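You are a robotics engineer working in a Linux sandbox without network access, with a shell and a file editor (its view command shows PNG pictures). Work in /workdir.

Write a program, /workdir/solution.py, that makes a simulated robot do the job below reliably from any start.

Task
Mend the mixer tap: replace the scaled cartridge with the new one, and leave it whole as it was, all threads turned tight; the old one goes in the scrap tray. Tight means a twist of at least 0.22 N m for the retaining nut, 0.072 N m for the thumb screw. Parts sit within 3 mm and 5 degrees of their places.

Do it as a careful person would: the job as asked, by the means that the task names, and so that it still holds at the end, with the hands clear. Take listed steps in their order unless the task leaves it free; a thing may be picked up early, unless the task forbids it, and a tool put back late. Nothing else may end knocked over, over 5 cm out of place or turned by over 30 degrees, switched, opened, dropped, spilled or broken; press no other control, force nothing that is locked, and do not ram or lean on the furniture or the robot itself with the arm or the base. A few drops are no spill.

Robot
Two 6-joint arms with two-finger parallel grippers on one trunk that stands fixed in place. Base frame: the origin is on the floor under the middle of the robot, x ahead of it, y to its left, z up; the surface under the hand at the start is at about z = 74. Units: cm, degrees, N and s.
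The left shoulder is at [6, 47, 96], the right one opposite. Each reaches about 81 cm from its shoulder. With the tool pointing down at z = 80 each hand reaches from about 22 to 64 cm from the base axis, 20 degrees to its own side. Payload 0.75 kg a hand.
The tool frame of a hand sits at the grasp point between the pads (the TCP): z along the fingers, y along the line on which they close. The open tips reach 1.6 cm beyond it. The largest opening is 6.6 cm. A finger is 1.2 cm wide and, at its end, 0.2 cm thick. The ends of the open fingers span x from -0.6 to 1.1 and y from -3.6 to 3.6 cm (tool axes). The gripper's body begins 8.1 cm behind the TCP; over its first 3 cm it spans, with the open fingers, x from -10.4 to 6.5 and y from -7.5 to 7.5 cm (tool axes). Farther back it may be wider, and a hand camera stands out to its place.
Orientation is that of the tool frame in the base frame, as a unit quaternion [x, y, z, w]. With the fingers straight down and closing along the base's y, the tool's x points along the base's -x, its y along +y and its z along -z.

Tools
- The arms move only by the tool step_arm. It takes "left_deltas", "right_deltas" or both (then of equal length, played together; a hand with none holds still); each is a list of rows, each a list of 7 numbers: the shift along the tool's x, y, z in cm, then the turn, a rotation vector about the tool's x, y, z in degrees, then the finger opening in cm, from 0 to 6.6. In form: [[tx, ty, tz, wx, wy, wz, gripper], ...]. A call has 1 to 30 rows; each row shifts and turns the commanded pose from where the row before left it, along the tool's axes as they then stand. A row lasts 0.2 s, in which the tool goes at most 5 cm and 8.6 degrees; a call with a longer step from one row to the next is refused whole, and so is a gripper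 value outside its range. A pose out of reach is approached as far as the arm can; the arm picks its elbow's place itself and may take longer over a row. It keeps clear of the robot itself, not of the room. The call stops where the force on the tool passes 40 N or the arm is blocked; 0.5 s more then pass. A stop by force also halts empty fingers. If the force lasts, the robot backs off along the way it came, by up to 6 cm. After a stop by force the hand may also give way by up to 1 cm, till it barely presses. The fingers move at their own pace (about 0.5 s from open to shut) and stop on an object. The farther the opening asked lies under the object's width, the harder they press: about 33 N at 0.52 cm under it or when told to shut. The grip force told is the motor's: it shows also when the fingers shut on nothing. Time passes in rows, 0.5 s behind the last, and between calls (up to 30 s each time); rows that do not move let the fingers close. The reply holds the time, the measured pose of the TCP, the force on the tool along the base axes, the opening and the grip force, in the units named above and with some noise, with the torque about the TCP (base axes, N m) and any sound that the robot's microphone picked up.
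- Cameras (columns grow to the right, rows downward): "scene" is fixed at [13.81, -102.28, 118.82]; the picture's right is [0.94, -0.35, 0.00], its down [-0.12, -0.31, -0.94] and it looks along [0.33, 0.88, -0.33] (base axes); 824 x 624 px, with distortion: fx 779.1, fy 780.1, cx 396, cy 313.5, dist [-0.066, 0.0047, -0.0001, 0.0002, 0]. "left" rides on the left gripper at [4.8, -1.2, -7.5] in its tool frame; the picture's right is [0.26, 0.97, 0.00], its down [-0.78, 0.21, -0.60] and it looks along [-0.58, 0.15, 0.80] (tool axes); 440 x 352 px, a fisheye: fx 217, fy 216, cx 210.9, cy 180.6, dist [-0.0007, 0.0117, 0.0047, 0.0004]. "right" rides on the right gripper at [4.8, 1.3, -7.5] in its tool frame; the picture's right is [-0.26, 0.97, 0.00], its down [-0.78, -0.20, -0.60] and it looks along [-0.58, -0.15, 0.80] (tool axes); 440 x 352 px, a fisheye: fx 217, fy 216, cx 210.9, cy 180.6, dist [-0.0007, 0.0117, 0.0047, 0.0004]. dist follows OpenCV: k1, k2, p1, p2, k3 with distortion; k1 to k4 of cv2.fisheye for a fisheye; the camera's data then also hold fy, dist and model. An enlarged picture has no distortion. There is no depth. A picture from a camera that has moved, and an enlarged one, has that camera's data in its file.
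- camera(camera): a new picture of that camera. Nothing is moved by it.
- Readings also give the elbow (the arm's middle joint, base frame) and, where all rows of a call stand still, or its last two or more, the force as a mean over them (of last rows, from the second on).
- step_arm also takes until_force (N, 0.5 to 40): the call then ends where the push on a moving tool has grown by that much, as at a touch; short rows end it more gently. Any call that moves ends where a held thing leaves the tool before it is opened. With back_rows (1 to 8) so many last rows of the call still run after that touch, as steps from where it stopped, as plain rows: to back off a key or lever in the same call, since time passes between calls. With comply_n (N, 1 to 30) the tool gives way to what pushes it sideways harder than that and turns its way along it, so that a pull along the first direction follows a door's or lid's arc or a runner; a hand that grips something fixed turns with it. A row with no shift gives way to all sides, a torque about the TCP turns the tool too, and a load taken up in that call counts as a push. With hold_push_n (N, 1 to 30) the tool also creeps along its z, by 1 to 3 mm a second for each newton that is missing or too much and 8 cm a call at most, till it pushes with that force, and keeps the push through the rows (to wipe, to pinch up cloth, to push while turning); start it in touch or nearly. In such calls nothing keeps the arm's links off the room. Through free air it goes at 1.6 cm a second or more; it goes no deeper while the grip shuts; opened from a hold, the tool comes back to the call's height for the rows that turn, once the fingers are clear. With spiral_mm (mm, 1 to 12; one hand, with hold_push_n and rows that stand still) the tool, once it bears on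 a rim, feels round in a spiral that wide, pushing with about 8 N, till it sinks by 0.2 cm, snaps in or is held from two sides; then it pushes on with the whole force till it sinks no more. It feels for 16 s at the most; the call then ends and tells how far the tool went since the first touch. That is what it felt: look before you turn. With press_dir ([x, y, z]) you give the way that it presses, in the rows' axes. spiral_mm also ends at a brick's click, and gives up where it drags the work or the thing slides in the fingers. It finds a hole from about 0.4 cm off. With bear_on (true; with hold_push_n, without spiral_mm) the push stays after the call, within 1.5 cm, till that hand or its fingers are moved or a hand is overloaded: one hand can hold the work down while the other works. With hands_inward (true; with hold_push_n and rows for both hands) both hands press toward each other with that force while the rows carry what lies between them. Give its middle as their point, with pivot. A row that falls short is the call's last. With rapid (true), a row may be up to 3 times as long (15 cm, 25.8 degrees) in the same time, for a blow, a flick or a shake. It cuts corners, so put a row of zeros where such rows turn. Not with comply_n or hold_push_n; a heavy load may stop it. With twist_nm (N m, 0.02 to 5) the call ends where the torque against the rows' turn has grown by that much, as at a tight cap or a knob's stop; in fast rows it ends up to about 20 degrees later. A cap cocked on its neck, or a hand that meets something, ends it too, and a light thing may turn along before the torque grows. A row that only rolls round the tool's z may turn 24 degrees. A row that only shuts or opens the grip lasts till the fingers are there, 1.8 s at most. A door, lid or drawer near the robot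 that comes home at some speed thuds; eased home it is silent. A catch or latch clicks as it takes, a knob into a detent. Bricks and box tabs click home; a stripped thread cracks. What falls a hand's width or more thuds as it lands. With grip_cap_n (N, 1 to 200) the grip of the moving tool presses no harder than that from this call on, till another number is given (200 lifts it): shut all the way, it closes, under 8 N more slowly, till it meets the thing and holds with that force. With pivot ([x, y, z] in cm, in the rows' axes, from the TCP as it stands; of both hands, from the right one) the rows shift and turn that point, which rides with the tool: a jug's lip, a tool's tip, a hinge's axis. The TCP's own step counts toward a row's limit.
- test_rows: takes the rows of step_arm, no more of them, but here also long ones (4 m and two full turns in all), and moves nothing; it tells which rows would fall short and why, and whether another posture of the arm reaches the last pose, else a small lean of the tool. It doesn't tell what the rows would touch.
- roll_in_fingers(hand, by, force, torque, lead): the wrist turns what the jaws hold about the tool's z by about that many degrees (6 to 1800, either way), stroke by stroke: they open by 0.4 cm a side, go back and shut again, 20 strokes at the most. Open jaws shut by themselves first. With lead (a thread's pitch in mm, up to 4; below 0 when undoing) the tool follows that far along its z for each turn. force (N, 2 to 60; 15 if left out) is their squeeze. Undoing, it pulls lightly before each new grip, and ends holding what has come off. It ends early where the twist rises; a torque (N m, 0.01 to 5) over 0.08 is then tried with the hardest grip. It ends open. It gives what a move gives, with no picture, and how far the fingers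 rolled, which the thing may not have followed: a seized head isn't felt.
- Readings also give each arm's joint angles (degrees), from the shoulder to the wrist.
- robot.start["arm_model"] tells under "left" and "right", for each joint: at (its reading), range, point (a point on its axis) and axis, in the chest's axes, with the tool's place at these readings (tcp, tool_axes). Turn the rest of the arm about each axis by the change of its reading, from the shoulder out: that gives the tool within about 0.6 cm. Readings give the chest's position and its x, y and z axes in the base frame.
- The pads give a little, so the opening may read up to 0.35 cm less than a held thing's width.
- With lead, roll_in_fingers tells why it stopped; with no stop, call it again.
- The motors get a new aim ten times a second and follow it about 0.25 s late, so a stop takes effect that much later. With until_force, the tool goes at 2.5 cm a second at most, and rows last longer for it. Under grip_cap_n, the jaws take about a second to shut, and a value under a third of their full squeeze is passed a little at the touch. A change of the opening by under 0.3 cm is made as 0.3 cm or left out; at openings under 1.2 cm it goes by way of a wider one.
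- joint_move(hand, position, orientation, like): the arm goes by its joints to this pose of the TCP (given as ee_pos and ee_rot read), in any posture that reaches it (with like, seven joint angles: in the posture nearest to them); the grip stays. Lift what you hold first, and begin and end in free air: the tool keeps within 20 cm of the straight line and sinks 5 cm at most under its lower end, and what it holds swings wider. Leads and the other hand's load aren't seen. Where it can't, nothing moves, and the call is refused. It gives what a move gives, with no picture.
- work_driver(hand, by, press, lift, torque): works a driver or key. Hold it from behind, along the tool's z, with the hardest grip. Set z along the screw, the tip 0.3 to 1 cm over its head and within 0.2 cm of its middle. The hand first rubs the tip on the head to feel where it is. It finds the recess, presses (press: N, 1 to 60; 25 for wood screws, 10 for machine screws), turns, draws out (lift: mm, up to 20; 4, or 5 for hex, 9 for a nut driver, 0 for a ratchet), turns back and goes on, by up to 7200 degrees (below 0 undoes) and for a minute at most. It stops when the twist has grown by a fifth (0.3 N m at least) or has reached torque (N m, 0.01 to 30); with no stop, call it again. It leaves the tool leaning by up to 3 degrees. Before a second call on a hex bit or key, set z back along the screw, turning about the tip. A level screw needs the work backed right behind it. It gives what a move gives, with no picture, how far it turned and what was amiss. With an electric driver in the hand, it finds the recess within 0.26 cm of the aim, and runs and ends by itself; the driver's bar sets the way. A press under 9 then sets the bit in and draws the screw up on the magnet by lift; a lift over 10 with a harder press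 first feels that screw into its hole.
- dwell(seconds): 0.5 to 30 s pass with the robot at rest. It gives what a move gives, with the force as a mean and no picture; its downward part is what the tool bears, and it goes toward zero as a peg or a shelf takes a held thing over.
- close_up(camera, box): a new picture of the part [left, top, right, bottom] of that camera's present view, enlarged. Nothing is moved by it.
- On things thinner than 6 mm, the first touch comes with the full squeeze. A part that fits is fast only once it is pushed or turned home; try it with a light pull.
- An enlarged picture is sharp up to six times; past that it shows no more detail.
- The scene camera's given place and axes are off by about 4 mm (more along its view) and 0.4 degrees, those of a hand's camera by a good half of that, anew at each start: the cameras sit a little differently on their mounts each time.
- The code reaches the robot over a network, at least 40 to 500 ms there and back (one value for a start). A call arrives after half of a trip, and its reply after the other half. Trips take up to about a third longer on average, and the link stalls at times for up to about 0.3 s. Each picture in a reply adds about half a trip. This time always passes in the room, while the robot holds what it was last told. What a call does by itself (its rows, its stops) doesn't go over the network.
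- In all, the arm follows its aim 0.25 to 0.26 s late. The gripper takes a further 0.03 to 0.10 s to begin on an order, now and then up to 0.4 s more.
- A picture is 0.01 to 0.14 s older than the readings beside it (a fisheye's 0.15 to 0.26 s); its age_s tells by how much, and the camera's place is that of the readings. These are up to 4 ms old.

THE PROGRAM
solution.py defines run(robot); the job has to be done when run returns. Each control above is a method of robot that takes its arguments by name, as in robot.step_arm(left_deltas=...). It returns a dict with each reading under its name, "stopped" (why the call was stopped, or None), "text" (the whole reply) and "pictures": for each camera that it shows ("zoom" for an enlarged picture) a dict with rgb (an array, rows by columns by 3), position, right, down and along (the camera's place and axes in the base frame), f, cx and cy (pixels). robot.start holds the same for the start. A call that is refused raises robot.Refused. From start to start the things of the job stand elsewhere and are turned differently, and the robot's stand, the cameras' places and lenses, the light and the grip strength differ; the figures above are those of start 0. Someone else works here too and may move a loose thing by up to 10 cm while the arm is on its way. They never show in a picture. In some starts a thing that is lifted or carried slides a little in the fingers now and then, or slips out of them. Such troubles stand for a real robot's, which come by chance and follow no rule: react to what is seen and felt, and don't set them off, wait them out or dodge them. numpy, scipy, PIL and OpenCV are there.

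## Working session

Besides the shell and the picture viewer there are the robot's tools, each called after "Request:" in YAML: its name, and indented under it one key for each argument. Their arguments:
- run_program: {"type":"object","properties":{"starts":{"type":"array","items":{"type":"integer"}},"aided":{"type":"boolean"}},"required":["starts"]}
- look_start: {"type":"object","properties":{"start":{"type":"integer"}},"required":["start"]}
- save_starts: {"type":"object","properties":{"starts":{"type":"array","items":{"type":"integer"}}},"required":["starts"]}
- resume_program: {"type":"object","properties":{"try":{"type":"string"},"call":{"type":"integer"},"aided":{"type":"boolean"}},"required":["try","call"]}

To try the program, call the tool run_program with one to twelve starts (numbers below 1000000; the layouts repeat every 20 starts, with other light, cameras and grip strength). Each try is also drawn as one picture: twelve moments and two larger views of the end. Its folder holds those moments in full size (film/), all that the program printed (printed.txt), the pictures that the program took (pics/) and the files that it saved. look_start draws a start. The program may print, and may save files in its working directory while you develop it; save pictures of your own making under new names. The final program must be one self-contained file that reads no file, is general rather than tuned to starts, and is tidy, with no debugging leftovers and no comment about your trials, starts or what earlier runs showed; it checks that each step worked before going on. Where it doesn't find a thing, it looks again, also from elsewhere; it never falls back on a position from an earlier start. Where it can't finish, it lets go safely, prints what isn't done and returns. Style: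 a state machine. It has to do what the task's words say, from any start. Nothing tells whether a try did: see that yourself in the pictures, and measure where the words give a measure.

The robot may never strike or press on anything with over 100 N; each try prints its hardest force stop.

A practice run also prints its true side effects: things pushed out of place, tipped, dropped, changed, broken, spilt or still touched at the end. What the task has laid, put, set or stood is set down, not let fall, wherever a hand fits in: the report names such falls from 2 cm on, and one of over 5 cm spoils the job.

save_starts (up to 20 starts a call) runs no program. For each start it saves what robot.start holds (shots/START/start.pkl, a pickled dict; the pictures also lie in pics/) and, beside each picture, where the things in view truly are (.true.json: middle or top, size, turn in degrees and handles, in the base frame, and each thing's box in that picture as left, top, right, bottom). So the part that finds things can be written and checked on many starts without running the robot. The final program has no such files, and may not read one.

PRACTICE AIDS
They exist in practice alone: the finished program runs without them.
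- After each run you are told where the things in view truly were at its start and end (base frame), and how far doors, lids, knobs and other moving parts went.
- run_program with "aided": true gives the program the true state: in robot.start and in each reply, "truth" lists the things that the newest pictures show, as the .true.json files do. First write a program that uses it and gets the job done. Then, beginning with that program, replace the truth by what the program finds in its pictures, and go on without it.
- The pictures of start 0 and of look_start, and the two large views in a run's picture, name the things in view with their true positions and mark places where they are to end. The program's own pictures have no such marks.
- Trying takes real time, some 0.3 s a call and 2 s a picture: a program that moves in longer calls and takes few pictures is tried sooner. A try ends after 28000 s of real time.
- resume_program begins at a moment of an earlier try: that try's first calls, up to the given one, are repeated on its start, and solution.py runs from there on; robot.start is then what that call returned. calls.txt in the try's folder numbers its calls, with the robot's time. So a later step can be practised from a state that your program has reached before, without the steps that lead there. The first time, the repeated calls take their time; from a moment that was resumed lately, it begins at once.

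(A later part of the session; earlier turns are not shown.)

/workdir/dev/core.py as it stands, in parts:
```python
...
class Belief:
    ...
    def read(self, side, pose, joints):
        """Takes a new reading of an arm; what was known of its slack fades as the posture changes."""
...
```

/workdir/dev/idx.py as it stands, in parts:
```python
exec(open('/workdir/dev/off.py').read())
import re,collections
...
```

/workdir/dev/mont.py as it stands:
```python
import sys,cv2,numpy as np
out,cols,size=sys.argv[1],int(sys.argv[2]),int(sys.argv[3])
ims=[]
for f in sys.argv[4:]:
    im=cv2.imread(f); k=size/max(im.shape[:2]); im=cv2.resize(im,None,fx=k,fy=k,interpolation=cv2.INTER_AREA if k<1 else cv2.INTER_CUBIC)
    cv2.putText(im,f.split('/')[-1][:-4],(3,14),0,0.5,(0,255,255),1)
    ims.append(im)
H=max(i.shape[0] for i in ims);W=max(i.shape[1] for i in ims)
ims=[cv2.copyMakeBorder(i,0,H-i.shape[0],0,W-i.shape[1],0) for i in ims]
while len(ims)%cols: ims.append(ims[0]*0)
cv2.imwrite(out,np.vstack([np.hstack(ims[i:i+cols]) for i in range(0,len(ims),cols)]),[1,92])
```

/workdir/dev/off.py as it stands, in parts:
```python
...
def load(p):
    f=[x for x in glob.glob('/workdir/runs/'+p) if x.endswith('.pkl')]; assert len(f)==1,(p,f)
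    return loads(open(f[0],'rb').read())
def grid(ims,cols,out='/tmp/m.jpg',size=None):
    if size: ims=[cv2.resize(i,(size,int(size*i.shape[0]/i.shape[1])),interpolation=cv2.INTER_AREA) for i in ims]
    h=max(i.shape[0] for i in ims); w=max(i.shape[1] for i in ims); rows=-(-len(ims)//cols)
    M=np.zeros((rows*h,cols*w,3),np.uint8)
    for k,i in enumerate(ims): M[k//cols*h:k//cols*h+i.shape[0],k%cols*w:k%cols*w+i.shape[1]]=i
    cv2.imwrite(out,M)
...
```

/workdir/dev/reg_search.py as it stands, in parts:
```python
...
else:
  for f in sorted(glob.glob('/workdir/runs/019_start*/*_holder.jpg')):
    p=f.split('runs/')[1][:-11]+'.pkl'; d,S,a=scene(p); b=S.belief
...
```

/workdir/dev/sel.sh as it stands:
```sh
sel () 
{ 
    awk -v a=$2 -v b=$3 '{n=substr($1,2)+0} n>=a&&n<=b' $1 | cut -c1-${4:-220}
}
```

View /tmp/m.jpg

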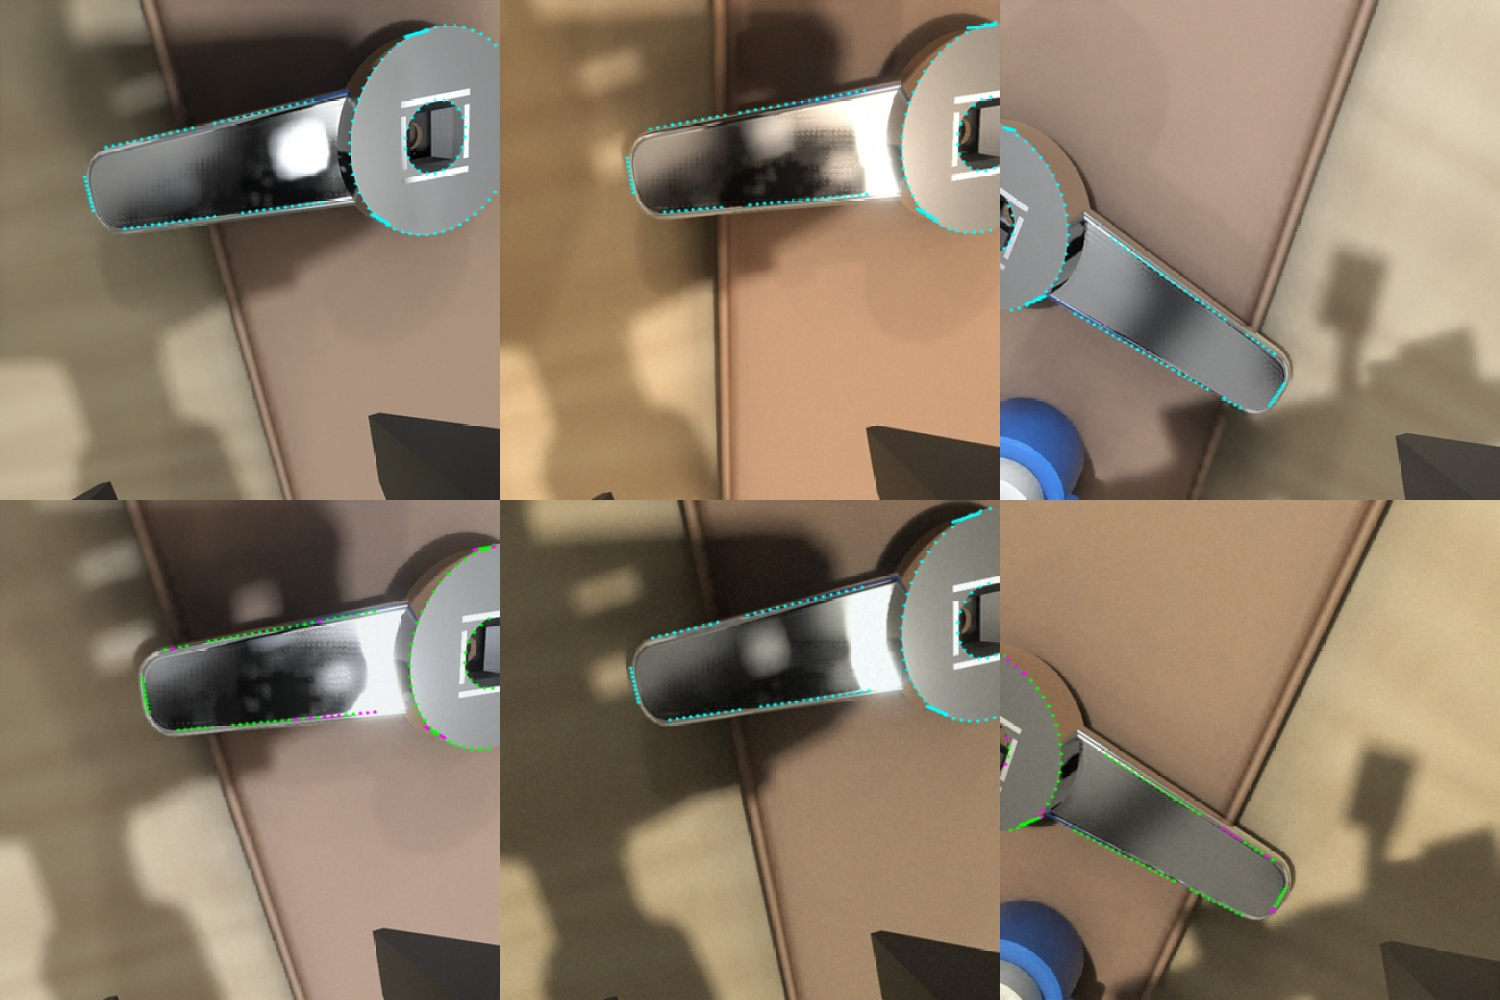

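```bash
cd /workdir/runs/030_start69; python3 /workdir/dev/mont.py /tmp/m.jpg 4 380 045*.jpg 047*.jpg 051*.jpg 053*.jpg 062*.jpg ../030_start63/11[5-9]*.jpg ../030_start63/12[0-4]*.jpg ../030_start63/133*.jpg; cd ..; . ../dev/sel.sh; sel 030_start63/log.txt 115 161 200
```

```text
[115 233s]    fit screw on its head OK n 55 share 0.87 0.85 sur 2.8 [ 0.1  -0.   -0.07 -2.07 -8.5   0.  ]
[115 233s]    fit screw on its side FAIL n 61 share 0.43 0.43 sur 0.9 [-0.05 -0.14 -0.08  1.2  -0.02  3.3 ]
[115 233s]    fit screw on its side FAIL n 54 share 0.43 0.43 sur 1.0 [-0.09 -0.4   0.02  2.01 -0.03 -1.57]
[115 233s]    fit screw on its side FAIL n 77 share 0.23 0.22 sur 2.0 [ 0.12 -0.96  0.07  0.35  0.05 -6.01]
[115 233s]    fit screw on its side FAIL n 61 share 0.43 0.41 sur 1.7 [-0.7  -0.58 -0.12 -0.97 -0.26  2.98]
[115 233s]    fit screw aslant OK n 44 share 0.75 0.73 sur 1.2 [ 0.06 -0.04 -0.13  3.54  0.12 -0.37]
[115 233s]    fit screw aslant FAIL n 56 share 0.46 0.46 sur 1.2 [-0.03 -0.44  0.01  0.99  0.98 -3.87]
[115 233s]    fit screw aslant OK n 56 share 0.50 0.52 sur 1.4 [-0.41 -0.69 -0.01  1.24 -0.01 -0.67]
[115 233s]    fit screw aslant OK n 55 share 0.51 0.51 sur 2.1 [ 0.35 -0.77  0.07  3.22 -1.15  5.08]
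[115 233s]    fit screw on its tip OK n 38 share 0.92 sur 1.2 [ 0.28 -0.07 -0.26 -0.12 -2.06  0.  ]
[115 233s] identify right screw on its tip
[117 241s]    fit screw on its head OK n 55 share 0.71 0.71 sur 0.9 [ 0.05  0.01 -0.22 -0.08  0.66  0.  ]
[117 241s]    fit screw on its side FAIL n 60 share 0.23 0.27 sur 1.3 [-0.04 -0.08  0.02  3.49 -0.01  4.11]
[117 241s]    fit screw on its side FAIL n 75 share 0.16 0.20 sur 1.5 [-0.51 -0.02  0.11 -2.18 -0.15 -5.42]
[117 241s]    fit screw on its side FAIL n 61 share 0.28 0.30 sur 1.9 [-0.01 -0.65 -0.05 -4.84 -0.   -1.37]
[117 241s]    fit screw on its side FAIL n 56 share 0.25 0.23 sur 2.7 [ 0.01 -1.49 -0.08  2.37  0.   -3.89]
[117 241s]    fit screw aslant FAIL n 52 share 0.35 0.38 sur 2.3 [ 0.04 -0.24 -0.47 -4.52 -0.22  1.25]
[117 241s]    fit screw aslant FAIL n 51 share 0.39 0.37 sur 1.9 [-0.57 -0.45 -0.22 -3.3   0.57 -3.23]
[117 241s]    fit screw aslant FAIL n 54 share 0.19 0.22 sur 1.4 [ 0.01 -0.58 -0.15  2.1   0.52 -2.77]
[117 241s]    fit screw aslant FAIL n 50 share 0.38 0.34 sur 2.2 [ 0.07 -1.11 -0.28  1.04 -0.6   2.45]
[117 241s]    fit screw on its tip OK n 43 share 0.70 0.74 sur 2.6 [-0.23 -0.05 -0.57 -1.71  4.38  0.  ]
[119 248s]    fit screw on its head OK n 54 share 0.72 0.76 sur 1.4 [ 0.1  -0.18  0.35 -0.41  0.77 -0.  ]
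[119 248s]    fit screw on its head OK n 54 share 0.74 0.70 sur 2.0 [ 0.84  0.43  0.32 -0.4   0.84 -0.  ]
[119 248s]    fit screw on its head OK n 54 share 0.76 0.72 sur 1.9 [-0.04  0.72  0.36 -0.44  0.78 -0.  ]
[119 248s]    fit screw on its side FAIL n 77 share 0.17 0.18 sur 1.6 [-0.75 -0.19  0.06 -2.74 -0.27  2.41]
[119 248s]    fit screw on its side FAIL n 56 share 0.27 0.25 sur 1.2 [-0.03 -0.61 -0.04  1.99 -0.01 -0.25]
[119 248s]    fit screw on its side FAIL n 63 share 0.29 0.29 sur 1.3 [-0.06 -0.43 -0.1  -0.18 -0.02 -4.52]
[119 248s]    fit screw on its side FAIL n 66 share 0.18 0.18 sur 2.7 [-0.45 -1.23  0.28 -0.71 -0.17  5.3 ]
[119 248s]    fit screw aslant OK n 45 share 0.60 0.58 sur 3.0 [  0.07   0.05  -0.15   3.88   3.05 -11.76]
[119 248s]    fit screw aslant FAIL n 50 share 0.30 0.28 sur 1.5 [-0.2  -0.67 -0.01 -1.25  0.88 -3.78]
[119 248s]    fit screw aslant FAIL n 57 share 0.30 0.25 sur 1.1 [ 0.22 -0.5  -0.02  1.78 -0.24  1.3 ]
[119 248s]    fit screw aslant OK n 39 share 0.77 0.66 sur 3.0 [ 0.01 -0.75 -0.09  5.95  2.19 -8.53]
[119 248s]    fit screw on its tip OK n 38 share 0.74 0.76 sur 1.5 [-0.28 -0.07 -0.33 -0.7   1.91  0.  ]
[119 248s]    fit screw on its tip OK n 38 share 0.79 0.74 sur 1.9 [ 0.62  0.23 -0.32 -0.75  2.26  0.  ]
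[119 248s]   identify right screw on its tip -> screw on its tip [ 51.89 -24.88  73.85] -154.31765682435454 {'centre': [52.6, -25.7, 74.9], 'yaw': -5.0, 'tilt': 180}
[120 256s] == STATE resume ['old', 'nut', 'dome', 'lever'] 123 MB 16:33:54
[120 256s] == STATE stand_up ['old', 'nut', 'dome', 'lever'] 123 MB 16:33:55
[120 256s] approach right screw on its tip -244.32
[120 256s]   choose_grip right screw on its tip -244.32 -> (np.float64(-244.31765682435454), 0) wt 90 room 1.0
[122 261s]    fit screw on its tip OK n 37 share 0.89 0.82 sur 4.7 [-0.22  0.17 -0.7  -0.65 -2.04  0.09]
[122 261s]    truth screw on its tip [52.6, -25.7, 74.9] [74.0, 75.9] yaw -5.0 tilt 180 | belief [ 51.88 -25.18  73.39] yaw -156 tilt 1.2
[122 261s]   choose_grip right screw on its tip -244.32 -> (np.float64(-245.86332957860623), 0) wt 88 room 1.1
[125 267s]   settle 1.6 -> True [ 0.04  0.07  0.03 -0.08  0.17 -0.43] elbow 74
[126 268s]   close_on right screw on its tip -> p[ 51.96 -24.73  76.2 ] F[2.7 1.  1.6] Tz -0.07 q6 -86.5 w 1.42 32.5  
[130 273s]   creep 0.5 15 -> True p[ 51.76 -24.72  76.76] F[ 9.6  4.7 -4.3] Tz -0.02 q6 -86.5 w 1.42 32.9  
[132 275s]    fit screw on its tip FAIL n 17 share 0.76 0.88 sur 0.4 [-0.02 -0.01 -0.15 -0.37  0.08  0.27]
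[132 275s]    truth screw on its tip [52.6, -25.8, 76.6] [75.6, 77.5] yaw -5.0 tilt 180 | belief [ 51.73 -25.2   74.98] yaw -155 tilt 1.2
[133 275s]    fit screw on its tip FAIL n 17 share 0.88 0.76 sur 1.1 [-0.01  0.01 -0.12 -0.17 -0.15  0.17]
[133 275s]    truth screw on its tip [52.6, -25.7, 76.6] [75.7, 77.6] yaw -5.0 tilt 180 | belief [ 51.75 -25.19  75.02] yaw -155 tilt 1.2
[133 275s]   lift right screw on its tip 1.2 -> [0.37 0.01 2.81] [ 0.02 -0.   -1.  ]
[133 275s] regard_as right screw on its tip screw
[133 275s] == STATE put_aside ['old', 'nut', 'dome', 'lever'] 123 MB 16:34:18
[133 275s]   free_place right screw -90 -> (array([ 52.28, -36.5 ,  76.7 ]), -90)
[133 275s] mount right screw holder 1.3 -90 0.0
[136 287s]    fit screw OK n 36 share 0.72 0.81 sur 0.7 [-0.    0.09 -0.02  2.64  0.48 -0.07]
[136 287s]    truth screw [52.9, -40.5, 80.4] [79.4, 81.4] yaw 150.0 tilt 178 | belief [ 52.41 -39.83  79.73] yaw -0 tilt 1.8
[137 287s]    fit holder OK n 64 share 0.95 sur 0.9 [ 0.08 -0.03  0.02 -0.14  0.13 -0.02]
[138 287s]    fit holder OK n 64 share 0.98 sur 0.8 [-0.   -0.    0.03 -0.21  0.09 -0.  ]
[140 291s]    fit screw OK n 36 share 0.81 0.75 sur 0.4 [-0.    0.    0.01 -0.14  0.19 -0.  ]
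[140 291s]    truth screw [52.8, -37.1, 78.6] [77.6, 79.6] yaw 151.0 tilt 179 | belief [ 52.28 -36.42  77.96] yaw 0 tilt 0.3
[146 299s]   settle 2.88 0.04 -> True [-0.02 -0.02  0.01  0.33 -0.39  0.06] elbow 85
[155 311s]   creep -1.1 5 2.88 -> True p[ 52.58 -36.79  77.77] F[-8.7 -1.1  4.4] Tz 0.0 q6 104.7 w 1.42 32.8  
[158 315s]   creep -0.69 5 -> False p[ 52.72 -36.78  77.8 ] F[-7.3 -1.6  3.3] Tz 0.04 q6 104.6 w 1.42 33.1  
[161 318s]    fit screw OK n 53 share 0.79 0.79 sur 1.1 [ 0.03  0.02 -0.02  0.   -0.61  0.05]
[161 318s]    truth screw [53.2, -37.0, 76.5] [75.6, 77.5] yaw 150.0 tilt 180 | belief [ 52.73 -36.35  75.91] yaw -0 tilt 0.9
[161 318s] == STATE resume ['old', 'nut', 'dome', 'lever'] 123 MB 16:35:08
[161 318s] == STATE take_off ['old', 'nut', 'dome', 'lever'] 123 MB 16:35:08
[161 318s] STOP
[161 318s] == END 16:35:08
```

View /tmp/m.jpg

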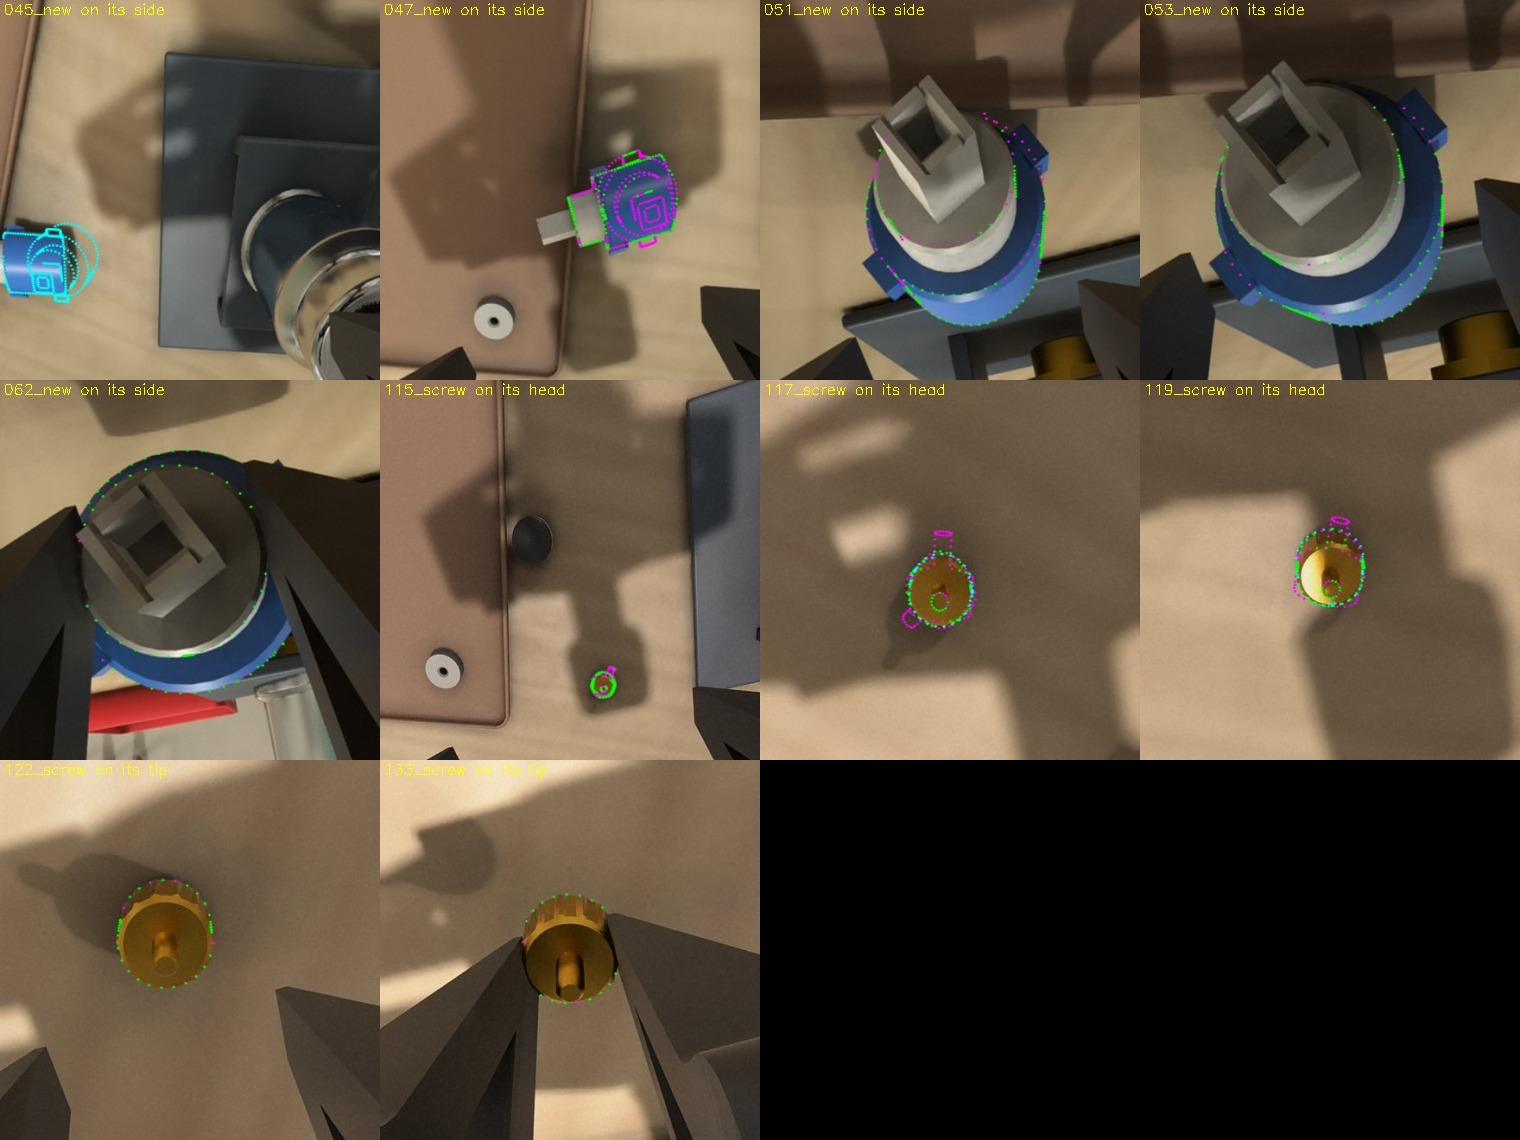

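```bash
cd /workdir/runs; . ../dev/sel.sh; grep -h "DROP\|!! SET\|identify\|choose_grip\|regard\|free_place" 030_start62/log.txt | cut -c1-200 | awk '/DROP|SETB/{p=1} p' | head -40; grep -h "SETB" 030_start61/log.txt | tail -1 | grep -o "'thumb screw[^)]*)"; grep -h "SETB" 030_start66/log.txt | grep -o "'mixer lever[^)]*)"; sel 030_start61/log.txt 100 128 150 | grep -v "fit.*FAIL.*share 0.[0-3]"; ls 030_start61/1[0-2]*.jpg 030_start66/1[3-6]*.jpg 030_start62/1[0-9]*screw*.jpg
```

```text
[111 199s] ** DROP ('screw', 'put_aside', 'travel', 1, 0.7) p[ 46.85 -16.44  96.43] F[8.1 5.7 0. ] Tz 0.02 q6 -38.5 w 0.0 23.9 dropped on purpose 
[111 199s] !! SETBACK the screw left the fingers | truth {'mixer body': ([38.1, -0.2, 80.7], -99.0, 0), 'new cartridge': ([48.0, -47.1, 77.7], -105.0, 0), 'mixer lever': ([36.7, 0.0, 90.5], -99.0, 3),
[121 213s] identify right screw on its tip
[125 232s]   identify right screw on its tip -> screw on its head [ 48.2  -20.06  74.07] -147.36910336754264 {'centre': [47.3, -19.9, 74.9], 'yaw': 92.0, 'tilt': 180}
[126 239s]   choose_grip right screw on its head -237.37 -> (np.float64(-237.36910336754264), 48) wt 91 room 0.6
[129 247s]   choose_grip right screw on its head -237.37 -> (np.float64(-237.39388145201005), 48) wt 91 room 0.6
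[141 260s] regard_as right screw on its head screw on its side
[145 272s]   free_place right screw on its side -90 <function Cell.put_in.<locals>.<lambda> at 0x7ff26030ff60> -> (array([ 38.49, -37.62,  74.4 ]), np.float64(-95.53254548846259))
[156 299s] identify right screw on its side
[160 317s]   identify right screw on its side -> screw on its side [ 38.62 -37.54  74.43] -11.008806308027822 {'centre': [37.8, -37.9, 75.2], 'yaw': 175.0, 'tilt': 90}
[160 317s]   choose_grip right screw on its side -101.01 -> (np.float64(-101.00880630802783), 48) wt -118 room 1.5
[162 332s]   choose_grip right screw on its side -101.01 -> (np.float64(-101.00671662789682), 48) wt -118 room 1.5
[172 343s] regard_as right screw on its side screw
[172 343s]   free_place right screw -90 -> (array([ 53.34, -31.53,  76.7 ]), np.float64(98.1207724357867))
[305 488s] !! SETBACK the screw does not go on | truth {'mixer body': ([38.1, -0.2, 80.7], -99.0, 0), 'new cartridge': ([48.2, -47.3, 77.7], -106.0, 0), 'mixer lever': ([36.7, 0.0, 90.5], -99.0, 3), '
[314 499s]   free_place right screw -90 -> (array([ 53.31, -31.53,  76.7 ]), np.float64(-61.866062657630906))
[458 653s] !! SETBACK the screw does not go on | truth {'mixer body': ([38.1, -0.2, 80.7], -99.0, 0), 'new cartridge': ([48.1, -47.2, 77.7], -105.0, 0), 'mixer lever': ([36.7, 0.0, 90.5], -99.0, 3), '
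[465 662s] regard_as right screw screw on its tip
[468 666s]   free_place right screw on its tip -90 <function Cell.put_in.<locals>.<lambda> at 0x7ff264301b20> -> (array([ 47.59, -32.36,  74.4 ]), np.float64(94.6376693365915))
[481 701s] identify right screw on its tip
[485 716s]   identify right screw on its tip -> screw on its tip [ 47.56 -32.32  74.47] -160.59161142873816 {'centre': [46.9, -32.3, 75.3], 'yaw': -58.0, 'tilt': 0}
[485 716s]   choose_grip right screw on its tip -250.59 -> (np.float64(-250.59161142873816), 0) wt 89 room 2.1
[487 725s]   choose_grip right screw on its tip -250.59 -> (np.float64(-250.56057590916225), 0) wt 89 room 2.1
[497 735s] regard_as right screw on its tip screw
[497 735s]   free_place right screw -90 -> (array([ 53.37, -31.51,  76.7 ]), -90)
'thumb screw': ([45.2, -22.5, 75.4], -10.0, 58)
'mixer lever': ([38.6, -23.8, 75.3], -159.0, 16)
'mixer lever': ([38.6, -23.8, 75.3], -159.0, 16)
'mixer lever': ([38.6, -23.8, 75.3], -159.0, 16)
'mixer lever': ([38.6, -23.8, 75.3], -159.0, 16)
'mixer lever': ([38.6, -23.8, 75.3], -159.0, 16)
'mixer lever': ([38.6, -23.8, 75.3], -159.0, 16)
'mixer lever': ([38.6, -23.8, 75.3], -159.0, 16)
[101 179s]   creep 0.6 10 -> True p[ 43.55 -23.73  97.56] F[7.5 4.9 0.3] Tz 0.03 q6 -88.5 w 1.61 0.1  
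[103 182s] == STATE resume ['old', 'nut', 'dome', 'lever'] 119 MB 16:31:49
[103 182s] == STATE retrieve ['old', 'nut', 'dome', 'lever'] 119 MB 16:31:49
[104 183s] find_seated screw tap 17.5
[104 183s] find_seated screw holder 1.3
[105 184s] hunt right screw on its head screw on its side screw aslant screw on its tip
[113 211s]    fit screw on its side OK n 66 share 0.50 0.44 sur 1.2 [-0.25 -0.54  0.14 -0.35 -0.09 -2.32]
[113 211s]    fit screw on its side FAIL n 64 share 0.41 0.19 sur 0.7 [-0.16 -0.19  0.09  0.55 -0.06 -2.06]
[113 211s]    fit screw aslant FAIL n 52 share 0.42 0.48 sur 1.5 [ 0.31 -0.23 -0.15  3.03 -0.66  4.15]
[113 211s]    fit screw on its tip OK n 45 share 0.29 0.76 sur 4.7 [-2.7  -1.39  0.39 -1.04 -1.69 -0.  ]
[113 211s] identify right screw on its tip
[119 236s]    fit screw aslant OK n 53 share 0.74 0.75 sur 2.8 [-0.13  0.01  0.11  2.11 -3.11 11.94]
[119 236s]    fit screw aslant OK n 52 share 0.75 0.74 sur 2.1 [-0.79 -0.68  0.13  2.02 -1.3   3.71]
[125 257s] !! SETBACK the screw was not made out | truth {'mixer body': ([40.0, -13.9, 80.7], -102.0, 0), 'new cartridge': ([49.6, -63.2, 77.7], -85.0
[125 257s] == STATE recover ['old', 'nut', 'dome', 'lever'] 122 MB 16:33:45
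030_start61/107_screw aslant.jpg
030_start61/113_screw on its head.jpg
030_start61/115_screw on its side.jpg
030_start61/119_screw on its side.jpg
030_start62/109_screw.jpg
030_start62/121_screw on its head.jpg
030_start62/123_screw on its head.jpg
030_start62/125_screw on its head.jpg
030_start62/129_screw on its head.jpg
030_start62/131_screw on its head.jpg
030_start62/141_screw on its head.jpg
030_start62/144_screw on its side.jpg
030_start62/147_screw on its side.jpg
030_start62/156_screw on its side.jpg
030_start62/158_screw on its head.jpg
030_start62/160_screw on its head.jpg
030_start62/162_screw on its side.jpg
030_start62/164_screw on its side.jpg
030_start62/172_screw on its side.jpg
030_start62/175_screw.jpg
030_start62/179_screw.jpg
030_start66/130_lever.jpg
030_start66/142_lever.jpg
030_start66/153_lever on its back.jpg
030_start66/155_lever on its back.jpg
030_start66/159_lever on end.jpg
```

```bash
cd /workdir/runs; . ../dev/sel.sh; python3 - <<'EOF'
exec(open('/workdir/dev/off.py').read())
ims=[]
for p in ['030_start61/%03d.pkl'%n for n in (107,109,111,113,115,117,119,121,123,125)]+['030_start66/%03d.pkl'%n for n in (153,155)]:
    try: v=load(p)['view']
    except AssertionError: continue
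    im=cv2.resize(v.rgb[:,:,::-1],(380,380)); cv2.putText(im,p,(5,15),0,.5,(0,255,255)); ims.append(im)
for f in ['175_screw','179_screw']+[x[:-4] for x in sorted(os.listdir('030_start62')) if x.endswith('holder.jpg') and x>'170'][:2]:
    ims.append(cv2.resize(cv2.imread('030_start62/'+f+'.jpg'),(380,380)))
grid(ims,4)
EOF
sel 030_start62/log.txt 172 230 200; sel 030_start66/log.txt 150 160 160 | grep -v "FAIL"; sed -n '112,126p' 030_start61/calls_log.txt | cut -c1-200
```

```text
[172 343s]    fit screw on its side OK n 24 share 0.48 0.79 sur 2.8 [-0.13 -0.62 -0.31  6.4   0.44  2.29]
[172 343s]    truth screw on its side [37.7, -38.0, 76.9] [75.8, 77.9] yaw 168.0 tilt 90 | belief [ 38.12 -38.28  75.82] yaw -2 tilt 1.1
[172 343s]   lift right screw on its side 1.2 -> [ 0.66 -0.04  2.31] [-0.74  0.02 -0.67]
[172 343s] regard_as right screw on its side screw
[172 343s] == STATE put_aside ['old', 'nut', 'dome', 'lever'] 122 MB 16:36:35
[172 343s]   free_place right screw -90 -> (array([ 53.34, -31.53,  76.7 ]), np.float64(98.1207724357867))
[172 343s] mount right screw holder 1.3 98.12 0.0
[175 356s]    fit screw OK n 41 share 0.46 0.71 sur 2.7 [ 0.13 -0.25  0.75  3.    3.04 -2.5 ]
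[175 356s]    truth screw [52.0, -27.6, 80.1] [79.0, 81.2] yaw -49.0 tilt 10 | belief [ 52.54 -27.83  80.02] yaw -164 tilt 5.0
[176 356s]    fit holder OK n 60 share 0.90 sur 0.7 [-0.06  0.07 -0.17  0.2  -0.41  0.09]
[177 356s]    fit holder OK n 60 share 0.90 sur 0.5 [-0.01  0.   -0.01  0.06 -0.1   0.04]
[179 359s]    fit screw OK n 42 share 0.82 0.86 sur 2.2 [-0.   -0.13  0.23 -4.83  5.27 -3.05]
[179 359s]    truth screw [52.6, -31.4, 77.6] [76.6, 78.7] yaw -47.0 tilt 7 | belief [ 53.1  -31.55  77.84] yaw -166 tilt 6.3
[184 365s]   settle 2.19 0.04 -> True [-0.05 -0.02  0.01 -0.16  0.03 -0.26] elbow 78
[191 373s]   creep -1.11 5 2.19 -> False p[ 53.12 -30.65  76.97] F[-3.4 -1.4  6.2] Tz 0.09 q6 -56.1 w 1.4 32.7  
[200 382s]   settle 2.19 0.04 -> True [-0.02  0.   -0.06  0.02 -0.2   0.18] elbow 77
[206 388s]   creep -0.52 5 2.19 -> False p[ 53.26 -30.57  76.95] F[-4.3 -2.7  4.5] Tz 0.13 q6 -55.8 w 1.4 32.7  
[209 391s]   settle 2.19 0.04 -> True [-0.04 -0.03  0.08 -0.18 -0.08 -0.16] elbow 77
[215 397s]   creep -0.63 5 2.19 -> False p[ 53.04 -30.52  76.95] F[-3.5 -1.5  6.2] Tz 0.09 q6 -55.8 w 1.4 33.4  
[222 404s]   settle 2.19 0.04 -> True [ 0.03 -0.04  0.05 -0.01  0.05  0.51] elbow 78
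[229 411s]   creep -0.6 5 2.19 -> False p[ 53.19 -30.6   76.91] F[-3.2 -3.1  4.3] Tz 0.12 q6 -55.7 w 1.4 32.7  
[150 232s] find_seated lever tap 15.2
[151 234s] hunt right lever on its back lever on end lever
[153 239s]    fit lever on its back OK n 30 share 0.59 0.90 sur 5.3 [-0.02 -3.14  0.2   6.59  1.89  0.86]
[153 239s]    fit lever OK n 124 share 0.46 0.51 sur 1.8 [ 0.04 -0.24 -0.2   0.13 -0.09  4.06]
[153 239s] identify right lever on its back
[155 250s]    fit lever on end OK n 155 share 0.59 0.59 sur 3.6 [ 1.66  0.07  0.13  5.8   0.13 -5.27]
[155 250s]   identify right lever on its back -> lever on end [ 38.37 -21.46  74.47] -69.17237166810608 {'centre': [38.6, -23.8, 75.3], 'yaw': -159.0, 'tilt': 1
[156 254s] == STATE resume ['old', 'nut', 'dome'] 118 MB 16:33:37
[156 254s] == STATE stand_up ['old', 'nut', 'dome'] 118 MB 16:33:37
[156 254s] approach right lever on end -159.17
[156 254s]   choose_grip right lever on end -159.17 -> (np.float64(-159.17237166810608), 0) wt 162 room 1.0
[159 263s]    truth lever on end [38.6, -23.8, 75.3] [72.4, 78.2] yaw -159.0 tilt 16 | belief [ 38.37 -21.46  74.47] yaw -69 tilt 5.6
[159 263s] !! SETBACK the lever on end is not where it was | truth {'mixer body': ([37.5, -9.4, 80.7], -142.0, 0), 'new cartridge': ([44.4, -52.3, 77.7], -107.0
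[159 263s] == STATE recover ['old', 'nut', 'dome'] 118 MB 16:33:46
112 210.9 step_arm {'right_deltas': (15, [-11.32, 10.34, -0.74, 0.95, -0.82, -70.88], 6.6)} -> [49.89, -24.64, 93.97] [-8.8, -4.5, -1.9] [0.13, -0.15, -0.01] 6.6 0.1 
113 210.9 close_up {'camera': 'right', 'box': [132, 8, 290, 162]} -> 
114 221.7 step_arm {'right_deltas': (9, [3.0, 2.33, -1.39, -0.75, -1.96, 33.13], 6.6)} -> [46.66, -22.76, 94.29] [10.8, 6.3, -0.2] [-0.02, 0.17, 0.01] 6.6 0.1 
115 221.7 close_up {'camera': 'right', 'box': [172, 43, 245, 108]} -> 
116 229.4 step_arm {'right_deltas': (12, [0.11, 1.08, 0.15, 0.12, 0.63, -60.32], 6.6)} -> [46.06, -21.87, 94.68] [-1.2, -0.7, -0.9] [-0.08, 0.1, -0.03] 6.6 0.1 
117 229.4 close_up {'camera': 'right', 'box': [172, 43, 247, 110]} -> 
118 235.8 step_arm {'right_deltas': (21, [0.2, -1.62, 0.5, 0.69, -0.45, 120.57], 6.6)} -> [45.95, -23.62, 94.65] [2.9, 2.5, 1.4] [-0.06, 0.08, 0.03] 6.6 0.0 
119 235.8 close_up {'camera': 'right', 'box': [171, 45, 245, 111]} -> 
120 246.3 step_arm {'right_deltas': (27, [-0.09, -0.85, 0.06, -0.52, -1.39, -160.99], 6.6)} -> [46.0, -24.86, 94.38] [5.1, 4.1, 2.1] [-0.17, 0.14, -0.03] 6.6 0.1 
121 246.3 close_up {'camera': 'right', 'box': [181, 67, 252, 134]} -> 
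122 250.5 step_arm {'right_deltas': (12, [-0.37, -2.26, 0.05, -0.2, -0.09, -60.09], 6.6)} -> [47.82, -23.81, 94.56] [-8.1, -4.3, -1.8] [0.07, -0.21, -0.01] 6.6 0.0 
123 250.5 close_up {'camera': 'right', 'box': [179, 69, 249, 135]} -> 
124 256.7 step_arm {'right_deltas': (21, [-0.21, 3.37, -0.37, 0.77, 0.53, 119.83], 6.6)} -> [43.93, -23.84, 94.31] [8.6, 4.4, 0.4] [-0.06, 0.17, 0.0] 6.6 0.1 
125 256.7 close_up {'camera': 'right', 'box': [180, 69, 248, 132]} -> 
126 258.9 step_arm {'right_deltas': (1, [0.0, 0.0, 0.0, 0.0, 0.0, 0.0], 6.6)} -> [43.9, -23.85, 94.32] [6.7, 3.8, -0.4] [-0.08, 0.17, 0.0] 6.6 0.0 
```

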